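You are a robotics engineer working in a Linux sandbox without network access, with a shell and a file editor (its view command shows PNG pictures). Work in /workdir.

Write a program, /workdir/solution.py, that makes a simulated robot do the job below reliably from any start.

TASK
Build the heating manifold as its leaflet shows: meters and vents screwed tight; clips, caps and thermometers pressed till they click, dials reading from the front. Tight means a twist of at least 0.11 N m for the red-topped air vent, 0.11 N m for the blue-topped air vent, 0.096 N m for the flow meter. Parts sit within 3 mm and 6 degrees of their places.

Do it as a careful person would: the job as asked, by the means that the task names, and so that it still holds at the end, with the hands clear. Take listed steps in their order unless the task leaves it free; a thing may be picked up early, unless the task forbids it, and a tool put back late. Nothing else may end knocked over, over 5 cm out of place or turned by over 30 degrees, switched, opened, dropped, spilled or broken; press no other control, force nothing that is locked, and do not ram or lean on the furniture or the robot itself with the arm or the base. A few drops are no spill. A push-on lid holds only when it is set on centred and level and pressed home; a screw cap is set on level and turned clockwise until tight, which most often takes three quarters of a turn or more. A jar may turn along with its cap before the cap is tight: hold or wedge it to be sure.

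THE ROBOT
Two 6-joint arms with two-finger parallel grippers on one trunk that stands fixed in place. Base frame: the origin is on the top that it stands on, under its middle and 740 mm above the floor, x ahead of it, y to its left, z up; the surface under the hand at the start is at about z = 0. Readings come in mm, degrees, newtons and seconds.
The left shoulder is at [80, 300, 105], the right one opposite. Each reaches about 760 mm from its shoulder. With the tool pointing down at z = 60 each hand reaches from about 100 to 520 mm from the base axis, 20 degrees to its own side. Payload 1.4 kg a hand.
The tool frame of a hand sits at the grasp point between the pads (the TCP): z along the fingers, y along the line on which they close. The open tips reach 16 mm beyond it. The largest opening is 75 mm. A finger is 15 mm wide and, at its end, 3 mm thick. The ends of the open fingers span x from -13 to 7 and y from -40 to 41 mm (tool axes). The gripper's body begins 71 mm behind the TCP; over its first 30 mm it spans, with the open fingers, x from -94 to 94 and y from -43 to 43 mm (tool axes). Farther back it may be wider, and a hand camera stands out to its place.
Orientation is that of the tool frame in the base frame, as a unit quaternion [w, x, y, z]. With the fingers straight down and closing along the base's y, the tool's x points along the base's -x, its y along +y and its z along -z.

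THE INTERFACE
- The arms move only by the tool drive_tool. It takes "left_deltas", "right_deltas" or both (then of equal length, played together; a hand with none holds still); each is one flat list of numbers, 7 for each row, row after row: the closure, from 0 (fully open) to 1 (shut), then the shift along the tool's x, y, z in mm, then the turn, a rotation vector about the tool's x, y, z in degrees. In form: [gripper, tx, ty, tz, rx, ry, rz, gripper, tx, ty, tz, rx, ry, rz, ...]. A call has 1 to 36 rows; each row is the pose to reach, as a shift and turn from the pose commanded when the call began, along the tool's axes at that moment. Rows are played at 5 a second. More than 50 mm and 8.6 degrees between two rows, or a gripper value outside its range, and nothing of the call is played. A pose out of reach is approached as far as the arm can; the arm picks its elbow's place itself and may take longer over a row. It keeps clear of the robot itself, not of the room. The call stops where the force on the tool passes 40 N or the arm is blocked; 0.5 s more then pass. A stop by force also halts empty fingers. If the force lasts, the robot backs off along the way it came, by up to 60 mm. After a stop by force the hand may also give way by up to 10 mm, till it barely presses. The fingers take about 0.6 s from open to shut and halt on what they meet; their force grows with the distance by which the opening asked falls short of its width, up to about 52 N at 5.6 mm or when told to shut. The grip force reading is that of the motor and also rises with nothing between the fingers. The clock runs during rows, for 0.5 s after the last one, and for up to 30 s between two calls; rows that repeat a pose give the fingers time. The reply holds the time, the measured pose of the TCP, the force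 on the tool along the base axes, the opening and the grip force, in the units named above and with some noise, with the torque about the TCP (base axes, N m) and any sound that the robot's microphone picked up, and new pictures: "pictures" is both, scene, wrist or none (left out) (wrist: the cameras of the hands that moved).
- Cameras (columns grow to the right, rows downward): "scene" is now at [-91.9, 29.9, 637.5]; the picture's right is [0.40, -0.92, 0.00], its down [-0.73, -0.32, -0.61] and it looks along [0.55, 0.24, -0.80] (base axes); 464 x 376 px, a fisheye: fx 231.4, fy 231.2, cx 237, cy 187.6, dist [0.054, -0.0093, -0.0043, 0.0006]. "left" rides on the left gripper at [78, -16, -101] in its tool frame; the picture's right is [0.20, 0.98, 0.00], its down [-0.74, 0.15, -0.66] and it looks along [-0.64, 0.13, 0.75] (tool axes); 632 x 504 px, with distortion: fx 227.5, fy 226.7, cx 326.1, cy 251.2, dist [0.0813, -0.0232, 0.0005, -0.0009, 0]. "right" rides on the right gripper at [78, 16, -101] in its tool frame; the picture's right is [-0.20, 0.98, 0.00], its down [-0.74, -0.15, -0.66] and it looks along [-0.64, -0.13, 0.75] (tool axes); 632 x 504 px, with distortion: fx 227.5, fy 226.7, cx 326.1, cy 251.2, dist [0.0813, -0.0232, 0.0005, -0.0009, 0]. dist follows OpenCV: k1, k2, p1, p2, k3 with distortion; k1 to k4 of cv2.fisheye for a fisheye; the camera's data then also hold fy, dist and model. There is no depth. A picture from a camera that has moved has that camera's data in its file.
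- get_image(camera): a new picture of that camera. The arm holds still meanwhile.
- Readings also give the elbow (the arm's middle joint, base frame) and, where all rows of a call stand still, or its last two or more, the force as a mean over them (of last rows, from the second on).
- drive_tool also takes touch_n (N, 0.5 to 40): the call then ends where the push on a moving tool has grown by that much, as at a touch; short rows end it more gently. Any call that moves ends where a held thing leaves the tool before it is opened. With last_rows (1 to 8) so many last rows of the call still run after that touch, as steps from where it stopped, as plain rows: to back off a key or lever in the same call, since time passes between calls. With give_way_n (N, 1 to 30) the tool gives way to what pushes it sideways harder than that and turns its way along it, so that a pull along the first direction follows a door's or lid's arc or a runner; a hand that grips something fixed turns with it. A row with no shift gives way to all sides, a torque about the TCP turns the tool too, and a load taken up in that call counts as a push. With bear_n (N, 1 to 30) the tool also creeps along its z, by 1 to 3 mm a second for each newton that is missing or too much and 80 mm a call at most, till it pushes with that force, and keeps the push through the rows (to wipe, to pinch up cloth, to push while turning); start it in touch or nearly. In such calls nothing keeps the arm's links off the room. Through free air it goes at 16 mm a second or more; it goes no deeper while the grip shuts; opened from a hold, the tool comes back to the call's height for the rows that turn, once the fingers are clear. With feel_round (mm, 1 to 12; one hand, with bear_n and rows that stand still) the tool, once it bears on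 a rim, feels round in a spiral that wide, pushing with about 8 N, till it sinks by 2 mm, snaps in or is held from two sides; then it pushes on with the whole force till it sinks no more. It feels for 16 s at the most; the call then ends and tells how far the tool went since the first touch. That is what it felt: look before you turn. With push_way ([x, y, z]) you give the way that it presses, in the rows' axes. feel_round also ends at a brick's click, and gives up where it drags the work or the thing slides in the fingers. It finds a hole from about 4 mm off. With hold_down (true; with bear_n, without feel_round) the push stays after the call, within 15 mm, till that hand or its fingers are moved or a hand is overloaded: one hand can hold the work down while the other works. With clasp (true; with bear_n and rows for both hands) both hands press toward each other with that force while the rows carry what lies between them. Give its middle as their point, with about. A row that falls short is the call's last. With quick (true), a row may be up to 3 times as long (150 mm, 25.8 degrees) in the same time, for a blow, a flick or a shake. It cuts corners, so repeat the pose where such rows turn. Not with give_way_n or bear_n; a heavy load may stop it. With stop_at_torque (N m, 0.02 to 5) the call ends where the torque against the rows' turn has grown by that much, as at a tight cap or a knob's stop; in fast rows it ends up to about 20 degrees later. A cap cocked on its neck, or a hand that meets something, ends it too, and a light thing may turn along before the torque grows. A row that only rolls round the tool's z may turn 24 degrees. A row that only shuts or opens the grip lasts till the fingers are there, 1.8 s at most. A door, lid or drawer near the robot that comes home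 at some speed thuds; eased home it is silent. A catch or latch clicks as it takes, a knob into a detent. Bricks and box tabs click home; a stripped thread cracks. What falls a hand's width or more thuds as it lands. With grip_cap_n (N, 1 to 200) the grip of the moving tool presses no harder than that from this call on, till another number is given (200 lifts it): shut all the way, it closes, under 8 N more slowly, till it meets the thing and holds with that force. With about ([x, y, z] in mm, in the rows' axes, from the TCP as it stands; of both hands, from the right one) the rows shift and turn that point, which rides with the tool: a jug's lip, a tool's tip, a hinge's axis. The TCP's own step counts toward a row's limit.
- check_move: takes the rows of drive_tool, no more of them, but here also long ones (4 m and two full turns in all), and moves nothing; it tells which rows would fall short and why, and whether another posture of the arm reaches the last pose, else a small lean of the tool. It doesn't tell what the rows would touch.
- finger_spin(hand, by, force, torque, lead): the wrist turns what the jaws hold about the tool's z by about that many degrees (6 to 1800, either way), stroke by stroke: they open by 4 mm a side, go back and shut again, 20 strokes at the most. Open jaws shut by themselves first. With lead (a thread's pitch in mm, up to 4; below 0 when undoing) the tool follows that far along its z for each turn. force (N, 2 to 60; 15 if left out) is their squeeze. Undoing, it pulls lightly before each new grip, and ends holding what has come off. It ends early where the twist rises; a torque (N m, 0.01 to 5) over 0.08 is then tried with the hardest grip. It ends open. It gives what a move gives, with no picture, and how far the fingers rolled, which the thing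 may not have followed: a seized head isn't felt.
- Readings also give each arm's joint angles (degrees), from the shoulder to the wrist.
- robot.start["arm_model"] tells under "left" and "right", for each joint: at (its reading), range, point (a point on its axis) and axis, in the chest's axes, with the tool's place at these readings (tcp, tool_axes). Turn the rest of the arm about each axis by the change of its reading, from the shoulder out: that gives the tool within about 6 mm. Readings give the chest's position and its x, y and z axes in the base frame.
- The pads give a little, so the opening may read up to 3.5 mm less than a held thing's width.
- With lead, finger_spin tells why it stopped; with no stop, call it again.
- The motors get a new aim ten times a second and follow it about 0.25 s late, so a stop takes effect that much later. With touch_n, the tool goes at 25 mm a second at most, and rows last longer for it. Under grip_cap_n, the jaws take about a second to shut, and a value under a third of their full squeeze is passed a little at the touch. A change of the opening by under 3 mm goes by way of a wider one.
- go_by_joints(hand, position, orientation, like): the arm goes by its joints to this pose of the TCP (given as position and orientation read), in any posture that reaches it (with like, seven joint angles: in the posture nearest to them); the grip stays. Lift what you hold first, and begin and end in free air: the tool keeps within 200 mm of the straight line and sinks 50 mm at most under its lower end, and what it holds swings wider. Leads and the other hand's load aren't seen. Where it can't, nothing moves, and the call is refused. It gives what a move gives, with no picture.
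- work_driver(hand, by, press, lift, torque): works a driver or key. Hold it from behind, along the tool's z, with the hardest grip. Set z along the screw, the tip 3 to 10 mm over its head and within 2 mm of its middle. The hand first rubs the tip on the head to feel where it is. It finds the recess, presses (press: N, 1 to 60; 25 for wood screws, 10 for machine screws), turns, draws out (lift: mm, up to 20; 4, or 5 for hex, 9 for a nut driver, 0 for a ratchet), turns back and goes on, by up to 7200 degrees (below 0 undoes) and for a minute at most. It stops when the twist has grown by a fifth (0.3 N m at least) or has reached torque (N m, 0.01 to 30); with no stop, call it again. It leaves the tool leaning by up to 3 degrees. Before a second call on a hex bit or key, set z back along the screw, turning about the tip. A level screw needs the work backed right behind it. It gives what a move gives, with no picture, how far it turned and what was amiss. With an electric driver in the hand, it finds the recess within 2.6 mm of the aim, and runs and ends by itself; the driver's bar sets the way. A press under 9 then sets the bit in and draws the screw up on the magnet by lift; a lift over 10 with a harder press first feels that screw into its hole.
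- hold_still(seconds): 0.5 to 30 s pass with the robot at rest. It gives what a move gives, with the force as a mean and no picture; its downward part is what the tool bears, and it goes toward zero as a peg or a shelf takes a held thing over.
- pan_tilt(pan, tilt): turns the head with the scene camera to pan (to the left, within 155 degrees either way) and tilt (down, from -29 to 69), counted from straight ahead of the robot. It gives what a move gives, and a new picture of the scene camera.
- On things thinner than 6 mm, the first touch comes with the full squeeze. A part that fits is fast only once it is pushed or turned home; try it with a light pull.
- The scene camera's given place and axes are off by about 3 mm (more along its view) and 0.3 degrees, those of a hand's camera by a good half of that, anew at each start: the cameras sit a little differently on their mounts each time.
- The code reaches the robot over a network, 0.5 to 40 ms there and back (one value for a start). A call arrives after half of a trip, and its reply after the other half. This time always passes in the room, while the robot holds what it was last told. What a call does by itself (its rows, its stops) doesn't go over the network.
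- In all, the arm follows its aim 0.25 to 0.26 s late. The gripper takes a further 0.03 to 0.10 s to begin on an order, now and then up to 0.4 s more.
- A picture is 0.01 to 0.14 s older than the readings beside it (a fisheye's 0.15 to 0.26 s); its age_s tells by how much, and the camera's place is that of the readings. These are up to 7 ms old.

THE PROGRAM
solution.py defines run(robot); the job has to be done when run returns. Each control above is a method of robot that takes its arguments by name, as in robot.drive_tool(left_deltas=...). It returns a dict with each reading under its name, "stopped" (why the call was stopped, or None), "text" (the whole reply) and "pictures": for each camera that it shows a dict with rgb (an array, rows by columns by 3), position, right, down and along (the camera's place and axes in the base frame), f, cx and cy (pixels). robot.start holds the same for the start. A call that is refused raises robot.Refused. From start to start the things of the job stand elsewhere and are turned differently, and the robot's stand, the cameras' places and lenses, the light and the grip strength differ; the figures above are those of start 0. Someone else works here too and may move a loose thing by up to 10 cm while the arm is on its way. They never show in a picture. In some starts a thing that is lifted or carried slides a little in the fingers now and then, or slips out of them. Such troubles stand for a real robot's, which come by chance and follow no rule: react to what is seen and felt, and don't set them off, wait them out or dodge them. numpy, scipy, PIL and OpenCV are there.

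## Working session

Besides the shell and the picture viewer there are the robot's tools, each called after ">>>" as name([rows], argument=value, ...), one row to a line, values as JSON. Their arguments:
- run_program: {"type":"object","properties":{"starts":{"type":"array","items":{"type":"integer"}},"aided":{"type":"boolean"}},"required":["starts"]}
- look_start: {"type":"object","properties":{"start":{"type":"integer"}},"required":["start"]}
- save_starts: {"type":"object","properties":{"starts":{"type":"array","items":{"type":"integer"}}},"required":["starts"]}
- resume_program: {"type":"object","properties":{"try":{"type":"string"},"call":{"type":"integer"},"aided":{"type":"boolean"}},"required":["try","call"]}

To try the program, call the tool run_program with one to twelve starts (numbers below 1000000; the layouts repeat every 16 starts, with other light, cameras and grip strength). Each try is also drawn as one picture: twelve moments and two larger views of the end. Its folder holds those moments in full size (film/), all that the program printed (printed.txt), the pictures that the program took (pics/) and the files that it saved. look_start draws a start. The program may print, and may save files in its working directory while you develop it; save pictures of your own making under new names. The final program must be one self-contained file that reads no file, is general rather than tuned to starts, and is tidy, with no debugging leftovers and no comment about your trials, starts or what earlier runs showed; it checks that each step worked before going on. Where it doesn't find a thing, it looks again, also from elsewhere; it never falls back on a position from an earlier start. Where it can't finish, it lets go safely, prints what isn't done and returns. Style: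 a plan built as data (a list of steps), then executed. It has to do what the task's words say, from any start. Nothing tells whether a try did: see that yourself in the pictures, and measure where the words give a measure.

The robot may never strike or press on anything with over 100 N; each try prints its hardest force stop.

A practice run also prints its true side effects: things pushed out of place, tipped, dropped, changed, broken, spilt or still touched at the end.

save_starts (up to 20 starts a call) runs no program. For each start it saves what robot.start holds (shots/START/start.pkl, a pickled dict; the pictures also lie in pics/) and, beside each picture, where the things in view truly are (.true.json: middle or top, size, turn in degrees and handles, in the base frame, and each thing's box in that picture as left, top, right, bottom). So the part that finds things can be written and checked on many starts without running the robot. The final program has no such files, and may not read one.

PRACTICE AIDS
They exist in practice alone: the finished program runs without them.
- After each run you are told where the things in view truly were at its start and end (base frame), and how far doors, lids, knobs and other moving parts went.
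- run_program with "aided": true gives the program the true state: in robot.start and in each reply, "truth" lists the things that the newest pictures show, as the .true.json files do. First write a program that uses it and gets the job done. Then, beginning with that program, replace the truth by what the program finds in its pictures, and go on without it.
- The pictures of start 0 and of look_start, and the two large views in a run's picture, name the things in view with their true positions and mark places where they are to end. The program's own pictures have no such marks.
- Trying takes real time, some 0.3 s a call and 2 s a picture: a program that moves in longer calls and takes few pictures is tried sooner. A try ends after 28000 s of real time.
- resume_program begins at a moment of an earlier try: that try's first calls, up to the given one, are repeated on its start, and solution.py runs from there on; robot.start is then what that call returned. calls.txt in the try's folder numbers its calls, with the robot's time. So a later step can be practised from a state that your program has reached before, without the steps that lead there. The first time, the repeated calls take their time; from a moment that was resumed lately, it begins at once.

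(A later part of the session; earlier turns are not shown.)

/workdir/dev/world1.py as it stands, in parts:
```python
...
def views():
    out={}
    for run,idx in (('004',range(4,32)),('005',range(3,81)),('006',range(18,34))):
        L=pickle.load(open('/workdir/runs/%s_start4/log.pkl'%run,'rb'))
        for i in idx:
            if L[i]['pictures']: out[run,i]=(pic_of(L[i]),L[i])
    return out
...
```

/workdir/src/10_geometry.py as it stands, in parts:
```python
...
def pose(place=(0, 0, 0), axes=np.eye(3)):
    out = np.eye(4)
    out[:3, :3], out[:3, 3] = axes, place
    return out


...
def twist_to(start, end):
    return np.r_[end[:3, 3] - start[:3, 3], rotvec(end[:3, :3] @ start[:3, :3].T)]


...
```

```bash
cd /workdir && cat src/40_fit.py src/50_kinematics.py
```

```text
# ---------------------------------------------------------------------------
# Fitting shapes to the edges in a picture
# ---------------------------------------------------------------------------

OPPONENT = np.array([[1, 1, 1], [3, -3, 0], [1.7, 1.7, -3.4]]) / 3


class Edges:
    """The visible edge points of some bodies in a picture, with the picture's edges found near them."""

    def __init__(self, picture, measured, others):
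        eye = picture.pose[:3, 3]
        bodies = list(measured) + list(others)
        found = [body.edges(eye) for body in measured]
        points, steps, shown = map(np.concatenate, zip(*found))
        owner = np.concatenate([np.full(len(f[0]), i) for i, f in enumerate(found)])
        pixels = picture.project(points)
        along = (picture.project(points + steps * 0.01) - pixels) * 100
        keep = np.flatnonzero(shown & picture.inside(pixels, 4) & (norm(along) > 0.4))
        reach = norm(points[keep] - eye)
        keep = keep[cast(bodies, eye, unit(points[keep] - eye))[0] > reach - 0.6]
        normals = unit(along[keep])[:, ::-1] * [1, -1]
        sides = np.zeros((2, 0), int)
        if len(keep):
            beside = np.vstack([pixels[keep] - 1.3 * normals, pixels[keep] + 1.3 * normals])
            sides = cast(bodies, eye, picture.rays(beside))[1].reshape(2, -1)
        useful = (sides[0] != sides[1]) | np.isin(sides[0], (BRASS, STEEL))
        keep, self.normals, self.sides = keep[useful], normals[useful], sides[:, useful]
        self.picture, self.index = picture, keep
        self.points, self.pixels, self.owner = points[keep], pixels[keep], owner[keep]
        self.weights = np.minimum(norm(along[keep]) / 4, 1) * np.where(self.sides[0] == self.sides[1], 0.5, 1)
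        self.slopes = np.stack([((picture.project(self.points + 0.01 * axis) - self.pixels)
                                 * self.normals).sum(1) * 100 for axis in np.eye(3)], 1)

    def jacobian(self, origin):
        """Pixels across each edge for each mm and degree of a motion about the origin."""
        return np.c_[self.slopes, np.cross(self.points - origin, self.slopes) * RAD]

    def search(self, reach, count):
        """Finds the strongest fitting edges within reach pixels across each point."""
        offsets = np.arange(-reach - 2, reach + 3.0)
        line = self.pixels[:, None] + offsets[:, None] * self.normals[:, None]
        along = self.normals[:, None, ::-1] * [1, -1]
        colour = sum(self.picture.colours(line + k * along) for k in (-1, 0, 1)) / 3 @ OPPONENT.T
        change = colour[:, 2:] - colour[:, :-2]
        expected = (COLOURS[self.sides[1]] - COLOURS[self.sides[0]]) @ OPPONENT.T
        shiny = np.isin(self.sides, (BRASS, STEEL)).any(0) & ~np.isin(self.sides, (BLACK, HAND)).any(0)
        expected[:, 0] *= np.where(shiny, 0, 1)
        size = norm(change)
        agree = (change * unit(expected)[:, None]).sum(-1) / (size + 1e-6)
        agree = np.where(shiny[:, None], np.clip(0.8 + 2 * agree * (norm(expected) > 25)[:, None], 0, 1),
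                         np.clip(2.5 * agree - 0.5, 0, 1))
        contrast = size / (colour[:, 1:-1, 0] + 40)
        strength = agree * contrast ** 2 / (contrast ** 2 + 0.12 ** 2) * self.picture.inside(line[:, 1:-1], 1)
        low, mid, high = size[:, :-2], size[:, 1:-1], size[:, 2:]
        strength = np.where((mid >= low) & (mid > high), strength[:, 1:-1], 0)
        places = offsets[2:-2] + 0.5 * (high - low) / np.maximum(2 * mid - low - high, 1e-6)
        order = np.argsort(-strength, axis=1)[:, :count]
        self.strengths = np.take_along_axis(strength, order, 1)
        self.places = np.where(self.strengths > 0, np.take_along_axis(places, order, 1), 1e3)

    def match(self, shifts, blur):
        """For the points shifted so far: how well each meets an edge, and where that edge lies."""
        near = self.strengths * np.exp(-0.5 * ((self.places - shifts[..., None]) / blur) ** 2)
        total = near.sum(-1)
        return total, (near * self.places).sum(-1) / (total + 1e-12)

    def score(self, shifts, blur):
        near = self.strengths * np.exp(-0.5 * ((self.places - shifts[..., None]) / blur) ** 2)
        return np.log1p(near.max(-1) / 0.25) @ self.weights

    def normal_equations(self, jacobian, shifts, blur):
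        total, places = self.match(shifts, blur)
        weights = self.weights * total / (total + 0.2) / (1.5 * blur) ** 2
        return (jacobian.T * weights) @ jacobian, jacobian.T @ (weights * places)


def best_alignment(edges, jacobian, offset, wide):
    """The step in the unknowns (of unit prior spread, now at offset) that lays the points on the edges."""
    size = len(offset)
    starts = [np.zeros(size)]
    if wide > 2:
        random = np.random.default_rng(0)
        mean, root = -offset, np.eye(size)
        for blur in np.geomspace(max(wide / 3, 1.5), 1.5, 4):
            draws = mean + random.standard_normal((300, size)) @ root.T
            merit = edges.score((draws @ jacobian.T).astype(np.float32), blur) - ((draws + offset) ** 2).sum(1)
            best = draws[np.argsort(-merit)[:24]]
            starts += list(best[:2])
            mean = best[:8].mean(0)
            root = np.linalg.cholesky(np.cov(best.T).reshape(size, size) + 1e-4 * np.eye(size))
    results = []
    for step in starts:
        for blur in (2.0, 1.6, 1.3, 1.0, 1.0, 0.8, 0.8, 0.7, 0.7)[0 if wide > 1 else 3:]:
            lhs, rhs = edges.normal_equations(jacobian, jacobian @ step, blur)
            step = np.linalg.solve(lhs + np.eye(size), rhs - offset)
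        results.append((edges.score(jacobian @ step, 0.9) - ((step + offset) ** 2).sum(), step, lhs))
    return max(results, key=lambda result: result[0])[1:]


def fit(picture, measured, others=(), camera_spread=None, spreads=(), rounds=3):
    """Moves the camera and the first measured bodies so that the bodies' edges meet those of the picture.

    A spread is a 6 x n matrix whose columns are the one-sigma twists that are allowed. Held bodies ride
    with the camera. Returns the unknowns, the information gained on them and each body's edge support.
    """
    camera_spread = np.zeros((6, 0)) if camera_spread is None else camera_spread
    bounds = np.cumsum([0, camera_spread.shape[1]] + [spread.shape[1] for spread in spreads])
    state, gained = np.zeros(bounds[-1]), np.zeros((bounds[-1],) * 2)
    support = np.zeros((len(measured), 2))
    riders = [body for body in [*measured, *others] if body.held]
    for turn in range(rounds):
        edges = Edges(picture, measured, others)
        if len(edges.points) < 8:
            break
        fixed = np.array([not body.held for body in measured])[edges.owner]
        blocks = [-edges.jacobian(picture.pose[:3, 3]) @ camera_spread * fixed[:, None]]
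        blocks += [edges.jacobian(measured[i].pose[:3, 3]) @ spread * (edges.owner == i)[:, None]
                   for i, spread in enumerate(spreads)]
        jacobian = np.hstack(blocks)
        wide = np.percentile(norm(jacobian), 80) if turn == 0 else norm(last_shifts[None])[0]
        edges.search(int(np.clip(2.5 * wide + 3, 4, 45)), 3 if wide < 2 else 7)
        step, gained = best_alignment(edges, jacobian, state, wide if turn == 0 else min(wide, 2))
        state = state + step
        last_shifts = jacobian @ step / np.sqrt(len(jacobian))
        camera = moved(picture.pose, camera_spread @ step[:bounds[1]])
        for i, spread in enumerate(spreads):
            measured[i].pose = moved(measured[i].pose, spread @ step[bounds[i + 1]:bounds[i + 2]])
        for body in riders:
            body.pose = camera @ inv(picture.pose) @ body.pose
        picture.pose = camera
        met = np.minimum(edges.match(jacobian @ step, 1.0)[0], 1) * edges.weights
        support = np.stack([np.bincount(edges.owner, w, len(measured)) for w in (met, edges.weights)], 1)
        if norm(last_shifts) < 0.5:
            break
    return state, gained, support[:, 0] / (support[:, 1] + 1e-6), support[:, 1]


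# ---------------------------------------------------------------------------
# Arm kinematics
# ---------------------------------------------------------------------------

JOINTS = [0, 1, 3, 4, 5, 6]


def turns(axis, angles):
    """Rotation matrices about one axis, for an array of angles."""
    cross = np.cross(np.eye(3), axis)
    angles = np.asarray(angles)[..., None, None] * RAD
    return np.eye(3) + np.sin(angles) * cross + (1 - np.cos(angles)) * (cross @ cross)


def turned(matrices, vectors):
    return (matrices @ vectors[..., None])[..., 0]


def signed_angle(a, b, axis):
    return np.arctan2((np.cross(a, b) * axis).sum(-1), (a * b).sum(-1)) / RAD


class Kinematics:
    """A yaw joint, three parallel pitch joints and a wrist of two joints whose axes meet."""

    def __init__(self, start, side):
        model = start["arm_model"][side]
        chest = np.array(start["chest position"])
        self.at, self.range = np.array(model["at"])[JOINTS], np.array(model["range"])[JOINTS]
        self.points, self.axes = np.array(model["point"])[JOINTS] + chest, unit(np.array(model["axis"])[JOINTS])
        self.tool = pose(model["tcp"] + chest, Rotation.from_matrix(np.array(model["tool_axes"]).T).as_matrix())
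        self.base = self.points[0] * [1, 1, 0]
        self.wrist = self.points[5] + self.axes[5] * ((self.points[4] - self.points[5]) @ self.axes[5])

    def forward(self, angles):
        """The tool's pose, and a point and the axis of each joint."""
        frame, points, axes = np.eye(4), [], []
        for point, axis, change in zip(self.points, self.axes, angles - self.at):
            points.append(apply(frame, point))
            axes.append(frame[:3, :3] @ axis)
            turn = rot(axis * change)
            frame = frame @ pose(point - turn @ point, turn)
        return frame @ self.tool, np.array(points), np.array(axes)

    def inverse(self, poses):
        """Joint angles for an array of tool poses, and the degrees left to the nearest joint limit."""
        yaw_axis, across, side_axis, roll_axis = self.axes[[0, 1, 4, 5]]
        motion = poses @ inv(self.tool)
        wrist = motion[..., :3, :3] @ self.wrist + motion[..., :3, 3] - self.base
        yaw = signed_angle((self.wrist - self.base) * [1, 1, 0], wrist * [1, 1, 0], yaw_axis)
        back = turns(yaw_axis, -yaw)
        spin, wrist = back @ motion[..., :3, :3], turned(back, wrist) + self.base
        roll_now = spin @ roll_axis
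        side_now = unit(np.cross(across, roll_now)) * np.sign(np.cross(across, roll_axis) @ side_axis)
        pitch = signed_angle(side_axis, side_now, across)
        pitched = turns(across, pitch)
        side = signed_angle(pitched @ roll_axis, roll_now, side_now)
        roll = signed_angle(side_now, spin @ side_axis, roll_now)
        upper, fore = np.diff(self.points[1:4], axis=0)
        reach = wrist + pitched @ (self.points[3] - self.wrist) - self.points[1]
        cosine = (norm(reach) ** 2 - upper @ upper - fore @ fore) / (2 * norm(upper) * norm(fore))
        elbow = np.arccos(np.clip(cosine, -1, 1)) / RAD - signed_angle(upper, fore, across)
        shoulder = signed_angle(upper + turns(across, elbow) @ fore, reach, across)
        angles = self.at + np.stack([yaw, shoulder, elbow, pitch - shoulder - elbow, side, roll], -1)
        margin = np.minimum(angles - self.range[:, 0], self.range[:, 1] - angles).min(-1)
        return angles, np.minimum(margin, (0.99 - cosine) * 200)

    def sweep(self, start, end):
        """Poses along an arc about the arm's base, with the wrist's joints turning evenly."""
        first, last = self.inverse(np.array([start, end]))[0]
        a, b = start[:3, 3] - self.base, end[:3, 3] - self.base
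        path = []
        for t in np.linspace(0, 1, 25)[1:-1]:
            radius = norm(a[:2]) * (1 - t) + norm(b[:2]) * t
            place = self.base + rot(EZ * (heading(a) + t * wrap(heading(b) - heading(a)))) @ (EX * radius)
            frame = self.forward(first + t * (last - first))[0]
            turn = rot(EZ * (heading(place - self.base) - heading(frame[:3, 3] - self.base)))
            path.append(pose(place + EZ * (a[2] + t * (b[2] - a[2])), turn @ frame[:3, :3]))
        return path + [end]


def paced(path, stride, turn):
    """Rows along a path of poses, at most stride mm and turn degrees apart, easing in and out."""
    twists = [twist_to(a, b) for a, b in zip(path, path[1:])]
    marks = np.cumsum([0] + [max(norm(t[:3]) / stride, norm(t[3:]) / turn, 1e-6) for t in twists])
    count = int(np.ceil(marks[-1] + (1 if marks[-1] > 0.5 else 0)))
    speeds = np.minimum(1, 0.5 * np.minimum(np.arange(count) + 1, count - np.arange(count)))
    rows = []
    for mark in np.cumsum(speeds) / speeds.sum() * marks[-1]:
        i = min(np.searchsorted(marks, mark, "right") - 1, len(twists) - 1)
        rows.append(moved(path[i], twists[i] * (mark - marks[i]) / (marks[i + 1] - marks[i])))
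    return rows
```

```bash
cd /workdir && cat dev/lib.py dev/ba.py dev/world1.py dev/armx.py dev/sh.py
```

```text
import glob,pickle,sys,time,json,os
for _f in sorted(glob.glob('/workdir/src/*.py')):
    exec(compile(open(_f).read(),_f,'exec'))
np.set_printoptions(suppress=True,precision=2,linewidth=170)
def pic_of(r):
    return Picture(list(r['pictures'].values())[0])
def overlay(pic,bodies,others=(),sc=2,crop=None,allpts=False,flip=False):
    im=cv2.resize(pic.rgb[:,:,::-1].copy(),None,fx=sc,fy=sc,interpolation=cv2.INTER_CUBIC)
    if bodies:
        e=Edges(pic,bodies,others)
        if len(e.points):
            e.search(3,2);t,_=e.match(np.zeros(len(e.points)),0.8)
            for p,n,ok in zip(e.pixels,e.normals,t>0.3):
                a=(p+.5)*sc-.5;d=n[::-1]*[1,-1]*(1.0 if sc<3 else 2)
                cv2.line(im,tuple(((a-d)*16).astype(int)),tuple(((a+d)*16).astype(int)),(0,255,0) if ok else (255,0,255),1,cv2.LINE_AA,4)
    if crop is not None:
        x0,y0,x1,y1=[int(v*sc) for v in crop]
        im=cv2.copyMakeBorder(im,600,600,600,600,0)[y0+600:y1+600,x0+600:x1+600]
    return im[::-1,::-1].copy() if flip else im.copy()
def sheet(ims,cols,out='/workdir/tmp/a.png',labels=None):
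    h=max(i.shape[0] for i in ims);w=max(i.shape[1] for i in ims)
    ims=[np.pad(i,((0,h-i.shape[0]),(0,w-i.shape[1]),(0,0))) for i in ims]
    for i,l in zip(ims,labels or []): cv2.putText(i,str(l),(4,16),0,0.5,(0,255,255),1,cv2.LINE_AA)
    while len(ims)%cols: ims.append(ims[0]*0)
    cv2.imwrite(out,np.vstack([np.hstack(ims[i:i+cols]) for i in range(0,len(ims),cols)]))
from lib import *
def ba(build,G,pics,free,blurs=(3,2.5,2,1.5,1.2,1,0.8,0.7,0.7),cam_sd=(5,5,5,2,2,2),sd=None,lens=False,others=lambda p:[],verbose=True,anchor=True):
    """build(g)->bodies. refine G[free] and camera poses"""
    G=dict(G);G0=dict(G);n=len(free);nl=6 if lens else 0;sd=sd or {}
    P0=[p.pose for p in pics]
    for blur in blurs:
        B=build(G);dB=[build({**G,k:G[k]+1e-3}) for k in free]
        H=np.zeros((n+nl,n+nl));b=np.zeros(n+nl);keep=[];sup=0;tot=0;rs=[]
        for p,p0 in zip(pics,P0):
            e=Edges(p,B,others(p))
            if len(e.points)<8: keep.append(None);continue
            e.search(int(blur*2.5+2),3);eye=p.pose[:3,3]
            cols=[]
            for Bk in dB:
                allp=np.concatenate([x.edges(eye)[0] for x in Bk])
                d=(allp[e.index]-e.points)*1e3 if len(allp)>e.index.max() else 0*e.points
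                d[norm(d)>30]=0
                cols.append((d*e.slopes).sum(1))
            if lens:
                q=(e.pixels-p.centre);r2=((q/p.focal)**2).sum(1);N=e.normals
                cols+=[N[:,0]*q[:,0]/p.focal[0],N[:,1]*q[:,1]/p.focal[1],N[:,0],N[:,1],(N*q).sum(1)*r2*.01,(N*q).sum(1)*r2*r2*.01]
            J=np.c_[np.array(cols).T.reshape(len(e.points),-1),-e.jacobian(eye)]
            A,r=e.normal_equations(J,np.zeros(len(J)),blur)
            m=n+nl;W=np.diag(1/np.array(cam_sd)**2)
            Ci=np.linalg.inv(A[m:,m:]+W);rc=r[m:]+(W@twist_to(p.pose,p0) if anchor else 0)
            H+=A[:m,:m]-A[:m,m:]@Ci@A[m:,:m];b+=r[:m]-A[:m,m:]@Ci@rc
            keep.append((Ci,rc,A[m:,:m]))
            t,pl=e.match(np.zeros(len(J)),1.0);sup+=(np.minimum(t,1)*e.weights).sum();tot+=e.weights.sum();rs+=list(pl[t>.4])
        w=np.array([1/sd.get(k,3)**2 for k in free]+[1/2**2]*nl)
        H+=np.diag(w);b[:n]+=w[:n]*np.array([G0[k]-G[k] for k in free])
        d=np.linalg.solve(H,b)*1.3 if n+nl else np.zeros(0)
        for k,x in zip(free,d): G[k]+=x
        for p,k in zip(pics,keep):
            if k is not None: p.pose=moved(p.pose,k[0]@(k[1]-k[2]@d))
            if lens:
                p.focal=p.focal+d[n:n+2];p.centre=p.centre+d[n+2:n+4];p.dist=p.dist+np.r_[d[n+4:n+6]*.01,np.zeros(len(p.dist)-2)]
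    if verbose:
        s=np.sqrt(np.diag(np.linalg.inv(H))) if n+nl else []
        print('support %.2f rms %.2f'%(sup/tot,np.sqrt(np.mean(np.square(rs)))),' '.join('%s=%.2f%s'%(k,G[k],'?' if s[i]>.35 else '') for i,k in enumerate(free)))
        if lens: print(pics[0].focal,pics[0].centre,list(pics[0].dist.round(4)))
    return G
from ba import *
from plate1 import plate_shape
GP,_=pickle.load(open('/workdir/tmp/plate1.pkl','rb'))
GP.update(ri=15,rb=13.5,rc=2,tz=29,ty=10.5)
G=dict(GP,PX=335,PY=81,PA=0,
 R0=222,R1=503,R2=-104,R3=-356,Rz=17,Rh=8,Rv=6.5,LX=352,LY=398,LA=-1,Lx=150,Ly=115,
 # bar: origin under the middle port
 BX=362,bh=15,bzc=37,bl0=-100,bl1=100,eh=17,e0=-102,e1=-134,f0=102,f1=130,c1=-139,cr=16,c2=-153,ci=9,wx=-117,wr=8,wi=5,wz=74,vx=116,vr=9,vi=5,vz=61,pr=10,pi=6.5,ppz=60,sr=12.5,sz=56,tr=10.5,ti=7.5,ttz=66,gr=11,g1=140,lbx=50,lbz=7,
 cw=9,cl=22.5,cin=17.5,cz=50,ctop=45,cch=4,
 capr=15.5,capz=26,capt=13,
 m1=12,m2=22,mr=10.5,mt=6.5,mtz=55,mh=10,
 v0=5,v1=8,v2=14,v3=20,vR=14,v4=49,v5=11.5,v6=53,v7=4,vh=8,
 i0=7,i1=12,i2=14.5,ir=10,ih=9.3,i3=22,i4=3.5,i5=24,
 dr=20,d0=23,di=18)
def lump(g,colour):
    zc=g['bzc'];top=zc+g['bh'];et=zc+g['eh']
    s=[beam((g['bl0'],g['bl1']),g['bh'],zc,3,STEEL),beam((g['e1'],g['e0']),g['eh'],zc,2.5,BRASS),beam((g['f0'],g['f1']),g['eh'],zc,2.5,BRASS),beam((g['c1'],g['e1']),g['eh'],zc,2.5,colour),
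       Lathe([(g['cr'],-g['c1'],colour),(g['cr'],-g['c2'],colour),(g['ci'],-g['c2'],colour),(g['ci'],-g['c1'],colour)],(0,0,zc),-EX),
       Lathe([(g['gr'],g['f1'],BRASS),(g['gr'],g['g1'],BRASS),(0,g['g1'],BRASS)],(0,0,zc),EX),
       Lathe([(g['wr'],et,BRASS),(g['wr'],g['wz'],BRASS),(g['wi'],g['wz'],BRASS),(g['wi'],et,BRASS)],(g['wx'],0,0)),
       Lathe([(g['vr'],et,BRASS),(g['vr'],g['vz'],BRASS),(g['vi'],g['vz'],BRASS),(g['vi'],et,BRASS)],(g['vx'],0,0)),
       box((-g['lbx'],g['lbx']),(-g['bh']-.2,-g['bh']+1),(zc-g['lbz'],zc+g['lbz']),colour)]
    for x in (-50,0,50):
        if colour==RED: s.append(Lathe([(g['pr'],top,BRASS),(g['pr'],g['ppz'],BRASS),(g['pi'],g['ppz'],BRASS),(g['pi'],top+.1,BRASS),(0,top+.1,BRASS)],(x,0,0)))
        else: s.append(Lathe([(g['sr'],top,BRASS),(g['sr'],g['sz'],BRASS),(g['tr'],g['sz'],BRASS),(g['tr'],g['ttz'],BRASS),(g['ti'],g['ttz'],BRASS),(g['ti'],top+.1,BRASS),(0,top+.1,BRASS)],(x,0,0)))
    return s
def clip(g):
    w,l,i,z,t,c=[g[k] for k in ('cw','cl','cin','cz','ctop','cch')]
    s=[Hull([(x,a*y,h) for x in (-w,w) for a in (-1,1) for y,h in ((l,t),(l-c,z))],BLACK)]
    s+=[box((-w,w),(a*i,a*l),(0,t),BLACK) for a in (-1,1)]
    return s
def hole(x,y,r,z): return Lathe([(r,z+.05,BARK),(0,z+.05,BARK)],(x,y,0))
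def tray(xs,ys,z): return [box(xs,ys,(z-.1,z),WOOD,6.1),box(xs,ys,(0,z-.1),BARK,6.1)]
S=dict(
 clip=clip,
 cap=lambda g:[Lathe([(g['capr'],0,BLUE),(g['capr'],g['capz'],BLUE),(g['capt'],30,BLUE),(0,30,BLUE)])],
 meter=lambda g:[Lathe([(6,0,BRASS),(6,8,BRASS),(g['mh'],8,BRASS),(g['mh'],g['m1'],RED),(g['mr'],g['m1'],RED),(g['mr'],g['m2'],RED),(g['mt'],g['m2'],WHITE),(g['mt'],g['mtz'],WHITE),(g['mt']-1.5,57,WHITE),(0,57,WHITE)])],
 insert=lambda g:[Lathe([(g['i0'],0,BRASS),(g['i0'],g['i1'],BRASS),(g['ir'],g['i1'],BRASS),(g['ir'],g['i2'],BRASS),(g['ih'],g['i2'],BRASS),(g['ih'],g['i3'],BRASS),(g['i4'],g['i3'],STEEL),(g['i4'],g['i5'],STEEL),(1.5,g['i5'],STEEL),(1.5,29,STEEL),(0,29,STEEL)])])
for nm,c in (('r',RED),('b',BLUE)):
    S['vent'+nm]=lambda g,c=c:[Lathe([(g['v0'],0,BRASS),(g['v0'],g['v1'],BRASS),(g['vh'],g['v1'],BRASS),(g['vh'],g['v2'],BRASS),(g['vR'],g['v3'],BRASS),(g['vR'],g['v4'],BRASS),(g['v5'],g['v4']+1,c),(g['v5'],g['v6'],c),(g['v7'],g['v6'],c),(g['v7'],59,c),(0,59,c)])]
    S['dial'+nm]=lambda g,c=c:[Lathe([(4.5,0,BRASS),(4.5,g['d0'],c),(g['dr'],g['d0'],c),(g['dr'],33,c),(g['di'],33,WHITE),(0,33,WHITE)])]
parts=[('clip',276,-129,17,164)]+[('clip',265,y,17,-90) for y in (-199,-261,-323)]+[('meter',400,y,9,0) for y in (-137,-199,-261)]+[('cap',485,-131,17,0),('cap',467,-199,17,0),('cap',467,-261,17,0),('ventr',483,-58,0,0),('ventb',153,-199,0,0),('insert',200,-175,0,0),('insert',279,-414,0,0),('insert',186,5,0,0),('dialr',405,321,5,0),('dialb',305,323,5,0)]
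for i,p in enumerate(parts):
    if p[0] in('dialr','dialb','cap'): G['x%d'%i]=p[1];G['y%d'%i]=p[2]
_c={}
def cached(name,fn,g):
    class Spy(dict):
        def __getitem__(s,k): used.add(k);return dict.__getitem__(s,k)
    keys=_c.get(name)
    if keys is not None:
        key=(name,)+tuple(g[k] for k in keys)
        if key in _c: return _c[key]
    used=set();out=fn(Spy(g));keys=_c[name]=sorted(used);_c[(name,)+tuple(g[k] for k in keys)]=out
    return out
def at(x,y,z,a): return pose((x,y,z),rot(EZ*a))
def build(g):
    B=[Body(cached('plate',plate_shape,g),at(g['PX'],g['PY'],0,g['PA']))]
    B.append(Body(cached('rt',lambda g:tray((g['R0'],g['R1']),(g['R2'],g['R3']),g['Rz'])+[hole(335,y,g['Rh'],g['Rz']) for y in (-137,-199,-261)]+[hole(x,-323,g['Rv'],g['Rz']) for x in (400,467)],g),np.eye(4)))
    LT=at(g['LX'],g['LY'],0,g['LA'])
    B.append(Body(cached('lt',lambda g:tray((-g['Lx'],g['Lx']),(-g['Ly'],g['Ly']),g['Rz']),g),LT))
    B.append(Body(cached('br',lambda g:lump(g,RED),g),at(g['BX'],g.get('BY',399),5,g.get('BA',-1))@pose((0,80,0))))
    B.append(Body(cached('bb',lambda g:lump(g,BLUE),g),at(g['BX'],g.get('BY',399),5,g.get('BA',-1))))
    for i,p in enumerate(parts): B.append(Body(cached(p[0],S[p[0]],g),at(g.get('x%d'%i,p[1]),g.get('y%d'%i,p[2]),p[3],p[4])))
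    return B
G.update(BY=399,BA=-1)
def views():
    out={}
    for run,idx in (('004',range(4,32)),('005',range(3,81)),('006',range(18,34))):
        L=pickle.load(open('/workdir/runs/%s_start4/log.pkl'%run,'rb'))
        for i in idx:
            if L[i]['pictures']: out[run,i]=(pic_of(L[i]),L[i])
    return out
if __name__=='__main__':
    V=views();B=build(G);P={}
    for k,(p,r) in V.items():
        best=None
        for guess in ([0,0,0,0,0,0],[-3,0,-4,0,-3,-2.6] if r['hand']=='left' else [0,0,0,0,2,0]):
            p.pose=moved(p.given,np.array(guess,float))
            fit(p,B[:3],B[3:],camera_spread=np.diag([5,5,5,2,2,2]));res=fit(p,B,camera_spread=np.diag([3,3,3,1,1,1]))
            s=res[2]@res[3]/res[3].sum()
            if best is None or s>best[0]: best=s,p.pose
        P[k]=best
        print(k,r['hand'],twist_to(p.given,best[1]).round(1),round(best[0],2))
    pickle.dump(P,open('tmp/world_p0.pkl','wb'))
import os, pickle, time
LOG=[]
def read_pose(r,h):
    w,x,y,z=r[h+'_orientation']
    return pose(r[h+'_position'],Rotation.from_quat([x,y,z,w]).as_matrix())
class XArm:
    def __init__(s,robot,h,kin=None):
        s.r=robot;s.h=h;s.kin=kin or Kinematics(robot.start,h);s.cmd=read_pose(robot.start,h);s.grip=0.;s.last=robot.start;s.base=s.kin.base
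    def joints(s,T):
        x,y,z,w=Rotation.from_matrix(T[:3,:3]).as_quat()
        s.last=s.r.go_by_joints(hand=s.h,position=[float(v) for v in T[:3,3]],orientation=[float(v) for v in (w,x,y,z)]);s.cmd=T
    def rows(s,rows,**kw):
        while rows:
            part,rows=rows[:36],rows[36:];flat=[]
            for T in part:
                D=inv(s.cmd)@T;flat+=[s.grip,*D[:3,3],*rotvec(D[:3,:3])]
            r=s.r.drive_tool(**{s.h+'_deltas':[float(x) for x in flat]},**(kw if not rows else {}));s.cmd=part[-1];s.last=r
            bad=r['stopped'] or 'out of reach' in r['text']
            r['cmd']=s.cmd;r['hand']=s.h
            if bad:
                print('STOP',[l for l in r['text'].split('\n') if 'reach' in l],r['stopped']);s.cmd=read_pose(r,s.h);break
        LOG.append(r);return r
    def go(s,T,hold=1,line=False,**kw):
        path=[s.cmd,T] if line else [s.cmd]+s.kin.sweep(s.cmd,T)
        return s.rows(paced(path,45,8)+[T]*hold,**kw)
    def aim(s,p,roll,tilt=0,side=0):
        az=heading(np.array(p)-s.base)
        return pose(p,rot([0,0,az])@rot([0,-tilt,0])@rot([side,0,0])@rot([0,0,roll])@DOWN)
    def view(s,p,roll,tilt=0,side=0,**kw):
        for t in range(tilt,70,2):
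            T=s.aim(p,roll,t,side)
            if s.kin.inverse(T)[1]>3 and s.kin.inverse(np.array(s.kin.sweep(s.cmd,T)))[1].min()>0: return s.go(T,pictures='wrist',**kw)
        print('skip',p,roll)
def save(): pickle.dump(LOG,open('log.pkl','wb'))
import sys,cv2,numpy as np,pickle
# usage: sh.py log.pkl out cols scale idx[:x0,y0,x1,y1]...   (wrist pictures are turned by 180 deg unless cropped)
L=pickle.load(open(sys.argv[1],'rb'));out,cols,sc=sys.argv[2],int(sys.argv[3]),float(sys.argv[4])
ims=[]
for a in sys.argv[5:]:
    i,*c=a.split(':');r=L[int(i)];p=list(r['pictures'].values())[0] if 'pictures' in r else r
    im=p['rgb'][:,:,::-1]
    if c:
        x0,y0,x1,y1=map(int,c[0].split(','));im=im[y0:y1,x0:x1]
    elif p['model']!='fisheye': im=im[:330][::-1,::-1]
    im=cv2.resize(im.copy(),None,fx=sc,fy=sc,interpolation=cv2.INTER_CUBIC if sc>1 else cv2.INTER_AREA)
    if c:
        for x in range((x0//20+1)*20,x1,20): cv2.putText(im,str(x),(int((x-x0+.5)*sc),10),0,0.35,(0,255,255),1);cv2.line(im,(int((x-x0+.5)*sc),0),(int((x-x0+.5)*sc),16),(0,255,255))
        for y in range((y0//20+1)*20,y1,20): cv2.putText(im,str(y),(0,int((y-y0+.5)*sc)),0,0.35,(0,255,255),1);cv2.line(im,(0,int((y-y0+.5)*sc)),(16,int((y-y0+.5)*sc)),(0,255,255))
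    cv2.putText(im,i,(25,35),0,0.7,(0,255,255),2); ims.append(im)
h=max(i.shape[0] for i in ims);w=max(i.shape[1] for i in ims)
ims=[np.pad(i,((0,h-i.shape[0]),(0,w-i.shape[1]),(0,0))) for i in ims]
while len(ims)%cols: ims.append(ims[0]*0)
cv2.imwrite(out,np.vstack([np.hstack(ims[i:i+cols]) for i in range(0,len(ims),cols)]))
```

```bash
cd /workdir && cat dev/plate1.py dev/ex3.py dev/ex4.py && python -c "
import json;d=json.load(open('shots/4/pics/000_scene.true.json'));print(json.dumps(d)[:6000])"
```

```text
from ba import *
G=dict(px=95,px0=95,py=145,py0=145,pz=4,rx=48,ry=50,ro=17,ri=14.5,rb=13,rc=3,rz=22,bx=76,by=84,bw=13,bz=20,padx=16,pady=9,padz=25,qx=12,qy0=108,qy1=138,lx0=-92,lx1=-78,ly=56,t0=18,t1=27,ty=10,tz=30,tz2=28)
def plate_shape(g):
    s=[box((-g['px0'],g['px']),(-g['py0'],g['py']),(0,g['pz']),SLATE,5.1)]
    for sx,m in ((1,RED),(-1,BLUE)):
        x=sx*g['rx']
        s.append(box((x-g['qx'],x+g['qx']),(g['qy0'],g['qy1']),(g['pz'],g['pz']+.2),m))
        for sy in (1,-1):
            s.append(Lathe([(g['ro'],g['pz'],WHITE),(g['ro'],g['rz'],WHITE),(g['ri'],g['rz'],WHITE),(g['rb'],g['rz']-g['rc'],WHITE),(g['rb'],g['pz'],WHITE)],(x,sy*g['ry'],0)))
            s.append(box((x-g['padx'],x+g['padx']),(sy*g['by']-g['pady'],sy*g['by']+g['pady']),(g['bz'],g['padz']),BLACK))
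            for a in (1,-1):
                for b in (1,-1):
                    s.append(box((x+a*g['t0'],x+a*g['t1']),(sy*g['by']+b*g['ty'],sy*g['by']+b*g['bw']),(g['bz'],g['tz']),STEEL,2))
    for sy in (1,-1):
        s.append(box((-g['bx'],g['bx']),(sy*g['by']-g['bw'],sy*g['by']+g['bw']),(g['pz'],g['bz']),STEEL,3.5))
    s.append(box((g['lx0'],g['lx1']),(-g['ly'],g['ly']),(g['pz'],g['pz']+.2),WHITE))
    return s
build=lambda g:[Body(plate_shape(g),pose((335,85,0)))]
if __name__=='__main__':
    L=pickle.load(open('runs/004_start4/log.pkl','rb'))
    idx=list(range(20,38));pics=[pic_of(L[i]) for i in idx]
    for p in pics:
        fit(p,build(G),camera_spread=np.diag([5,5,5,2.5,2.5,2.5]));fit(p,build(G),camera_spread=np.diag([3,3,3,1,1,1]))
    free=[k for k in G if k not in('ry','tz2')]
    G=ba(build,G,pics,free,blurs=(3,3,2.5,2,1.5,1.2,1,.8,.7))
    G=ba(build,G,pics,free,blurs=(1,.8,.7,.7,.7))
    pickle.dump((G,{i:p.pose for i,p in zip(idx,pics)}),open('tmp/plate1.pkl','wb'))
    sheet([overlay(pics[i-20],build(G),sc=3,crop=c) for i,c in ((27,(230,20,530,200)),(28,(90,30,390,210)),(24,(300,70,600,250)),(26,(150,0,450,180)))],2)
    G=ba(build,G,pics,free,blurs=(1,.8,.7,.7,.7,.7),lens=True)
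def run(robot):
    L=XArm(robot,'left');R=XArm(robot,'right')
    L.joints(L.aim([200,560,170],0,12));R.joints(R.aim([200,-560,170],0,12))
    for p,t in [(0,55),(25,55),(-25,55)]:
        r=robot.pan_tilt(pan=p,tilt=t);r['hand']='scene';LOG.append(r)
    print(robot.check_move(left_deltas=[0,0,0,0,0,0,0])['text'][:600])
    rng=np.random.default_rng(0)
    for p,y,t in [([300,-350,140],0,0),([300,-230,140],0,0),([290,-200,100],0,0),([290,-200,100],45,0),([270,-200,100],90,0),([270,-200,100],-80,0),([290,-130,100],-40,0),([400,-200,100],0,0),([400,-200,100],60,0),([400,-160,100],-80,0),([470,-200,100],0,0),([470,-80,100],20,0),([480,-70,95],-90,0),([480,-60,95],90,0),([400,-130,100],0,30),([300,-160,100],0,35),([220,-175,100],45,0),([170,-195,105],50,0),([200,-175,100],-60,0),([186,5,100],0,0),([186,5,60],0,0),([186,5,25],0,0),([186,5,25],70,0),([186,5,25],-70,25),([186,5,100],0,0)]:
        R.view(p,y,t)
    for A in (R,L):
        for i in range(26):
            p=[rng.uniform(260,430),rng.uniform(-60,200) if A is R else rng.uniform(-30,260),rng.uniform(105,170)]
            A.view(p,rng.uniform(-100,100),int(rng.uniform(0,1)**2*35),rng.normal()*8)
        if A is R: R.go(R.aim([200,-560,170],0,12))
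    # the hands look at each other
    R.view([300,-40,200],0,45)
    L.grip=0
    for roll,g in ((0,0),(60,0),(100,0.5),(-60,0.5),(-100,1)):
        R.grip=g;R.go(pose([330,-70,200],rot([0,0,40])@rot([0,-35,0])@rot([0,0,roll])@DOWN))
        L.grip=g;L.go(pose([330,90,200],rot([0,0,-80])@rot([0,-50,0])@DOWN),pictures='wrist',hold=3)
    save();print('end')
def run(robot):
    L=XArm(robot,'left');R=XArm(robot,'right')
    L.joints(L.aim([250,450,190],0,12));R.joints(R.aim([250,-400,170],0,12))
    def show(T,A,**kw):
        if min(A.kin.inverse(np.array(A.kin.sweep(A.cmd,T)))[1])<0: print('no way',A.h,T[:3,3]);return
        A.go(T,**kw)
    V=pose([290,50,235],rot([0,0,-75])@rot([0,-85,0])@DOWN)
    show(V,L)
    for roll,g in ((0,0),(45,0),(90,0),(135,0),(135,1),(90,1),(0,1),(-45,0)):
        R.grip=g;show(pose([330,-95,105],rot([0,0,roll])@DOWN),R,hold=4)
        r=robot.get_image(camera='left');r['hand']='left';r['other']=R.last;LOG.append(r)
    R.grip=0
    show(L.aim([300,250,200],0,30),L)
    # side views
    for p,yaw,t in [([470,-200,135],10,55),([400,-130,150],30,60),([480,-60,130],35,55),([300,-60,140],45,60),([250,10,120],60,50),([230,-130,140],55,60)]:
        show(pose(p,rot([0,0,yaw])@rot([0,-t,0])@DOWN),R,pictures='wrist')
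    show(R.aim([250,-450,170],0,12),R)
    for p,yaw,t in [([370,380,160],60,55),([420,400,150],30,50),([300,380,160],80,55),([330,440,170],15,60),([360,150,130],-40,55),([330,40,130],-60,55),([380,170,120],-10,55),([230,20,120],-65,50),([470,0,150],-35,60)]:
        show(pose(p,rot([0,0,yaw])@rot([0,-t,0])@DOWN),L,pictures='wrist')
    show(L.aim([250,450,190],0,12),L)
    for g in (0.2,0.4,0.6,0.8,1):
        L.grip=R.grip=g;L.go(L.cmd,hold=4,pictures='wrist');R.go(R.cmd,hold=4,pictures='wrist')
    save();print('end')
{"time_s": 0.0, "things": [{"name": "red-ended manifold bar", "centre": [356.0, 479.0, 42.0], "size": [293.0, 34.0, 74.0], "yaw": -1.0, "tilt": 0, "foot_top_z": [5.0, 79.0], "box": [75, 141, 109, 215]}, {"name": "blue-ended manifold bar", "centre": [355.0, 399.0, 42.0], "size": [293.0, 34.0, 74.0], "yaw": -1.0, "tilt": 0, "foot_top_z": [5.0, 79.0], "box": [102, 141, 127, 207]}, {"name": "valve insert", "centre": [200.0, -175.0, 15.0], "size": [20.0, 20.0, 29.0], "yaw": 146.0, "tilt": 0, "foot_top_z": [0.0, 29.0], "box": [285, 210, 292, 217]}, {"name": "valve insert", "centre": [279.0, -414.0, 15.0], "size": [20.0, 20.0, 29.0], "yaw": 89.0, "tilt": 0, "foot_top_z": [0.0, 29.0]}, {"name": "bar clip", "centre": [276.0, -129.0, 42.0], "size": [18.0, 45.0, 50.0], "yaw": 164.0, "tilt": 0, "foot_top_z": [17.0, 67.0], "box": [263, 179, 280, 195]}, {"name": "bar clip", "centre": [265.0, -199.0, 42.0], "size": [18.0, 45.0, 50.0], "yaw": -90.0, "tilt": 0, "foot_top_z": [17.0, 67.0], "box": [289, 179, 301, 200]}, {"name": "bar clip", "centre": [265.0, -261.0, 42.0], "size": [18.0, 45.0, 50.0], "yaw": -90.0, "tilt": 0, "foot_top_z": [17.0, 67.0], "box": [308, 179, 320, 199]}, {"name": "bar clip", "centre": [265.0, -323.0, 42.0], "size": [18.0, 45.0, 50.0], "yaw": -90.0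, "tilt": 0, "foot_top_z": [17.0, 67.0], "box": [326, 178, 339, 198]}, {"name": "flow meter", "centre": [400.0, -137.0, 38.0], "size": [21.0, 21.0, 57.0], "yaw": -90.0, "tilt": 0, "foot_top_z": [9.0, 66.0], "box": [265, 149, 273, 163]}, {"name": "flow meter", "centre": [400.0, -199.0, 38.0], "size": [21.0, 21.0, 57.0], "yaw": -90.0, "tilt": 0, "foot_top_z": [9.0, 66.0], "box": [282, 150, 291, 162]}, {"name": "flow meter", "centre": [400.0, -261.0, 38.0], "size": [21.0, 21.0, 57.0], "yaw": -90.0, "tilt": 0, "foot_top_z": [9.0, 66.0], "box": [300, 149, 309, 162]}, {"name": "valve cap", "centre": [485.0, -131.0, 32.0], "size": [33.0, 31.0, 30.0], "yaw": -94.0, "tilt": 0, "foot_top_z": [17.0, 47.0], "box": [259, 134, 269, 146]}, {"name": "valve cap", "centre": [467.0, -199.0, 32.0], "size": [33.0, 31.0, 30.0], "yaw": -90.0, "tilt": 0, "foot_top_z": [17.0, 47.0], "box": [279, 137, 288, 150]}, {"name": "valve cap", "centre": [467.0, -261.0, 32.0], "size": [33.0, 31.0, 30.0], "yaw": -90.0, "tilt": 0, "foot_top_z": [17.0, 47.0], "box": [295, 137, 305, 149]}, {"name": "red-topped air vent", "centre": [483.0, -58.0, 30.0], "size": [28.0, 28.0, 59.0], "yaw": 158.0, "tilt": 0, "foot_top_z": [0.0, 59.0], "box": [239, 135, 248, 148]}, {"name": "blue-topped air vent", "centre": [153.0, -199.0, 30.0], "size": [28.0, 28.0, 59.0], "yaw": 68.0, "tilt": 0, "foot_top_z": [0.0, 59.0], "box": [294, 218, 307, 231]}]}
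```

View /workdir/start0/pics/000_scene.png

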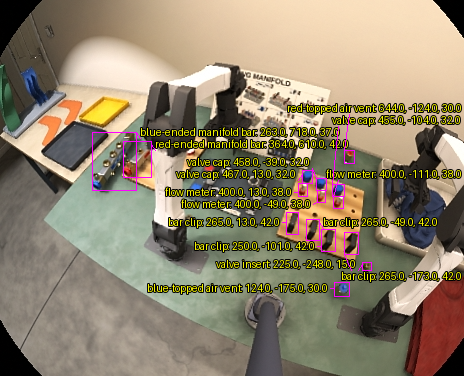

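```bash
cd /workdir && export OMP_NUM_THREADS=1 OPENBLAS_NUM_THREADS=1 && cat > dev/world2.py <<'EOF'
from world1 import *
V=views();P=pickle.load(open('tmp/world_p0.pkl','rb'))
for k,(p,r) in V.items(): p.pose=P[k][1]
for k in V: print(k,V[k][1]['hand'],round(P[k][0],2),twist_to(V[k][0].given,P[k][1]).round(1), V[k][0].pose[:3,3].round(0))
EOF
PYTHONPATH=dev python dev/world2.py
```

```text
Traceback (most recent call last):
  File "/workdir/dev/world2.py", line 1, in <module>
    from world1 import *
  File "/workdir/dev/world1.py", line 1, in <module>
    from ba import *
  File "/workdir/dev/ba.py", line 1, in <module>
    from lib import *
  File "/workdir/dev/lib.py", line 3, in <module>
    exec(compile(open(_f).read(),_f,'exec'))
    ~~~~^^^^^^^^^^^^^^^^^^^^^^^^^^^^^^^^^^^^
  File "/workdir/src/10_geometry.py", line 3, in <module>
    import cv2
ModuleNotFoundError: No module named 'cv2'
```

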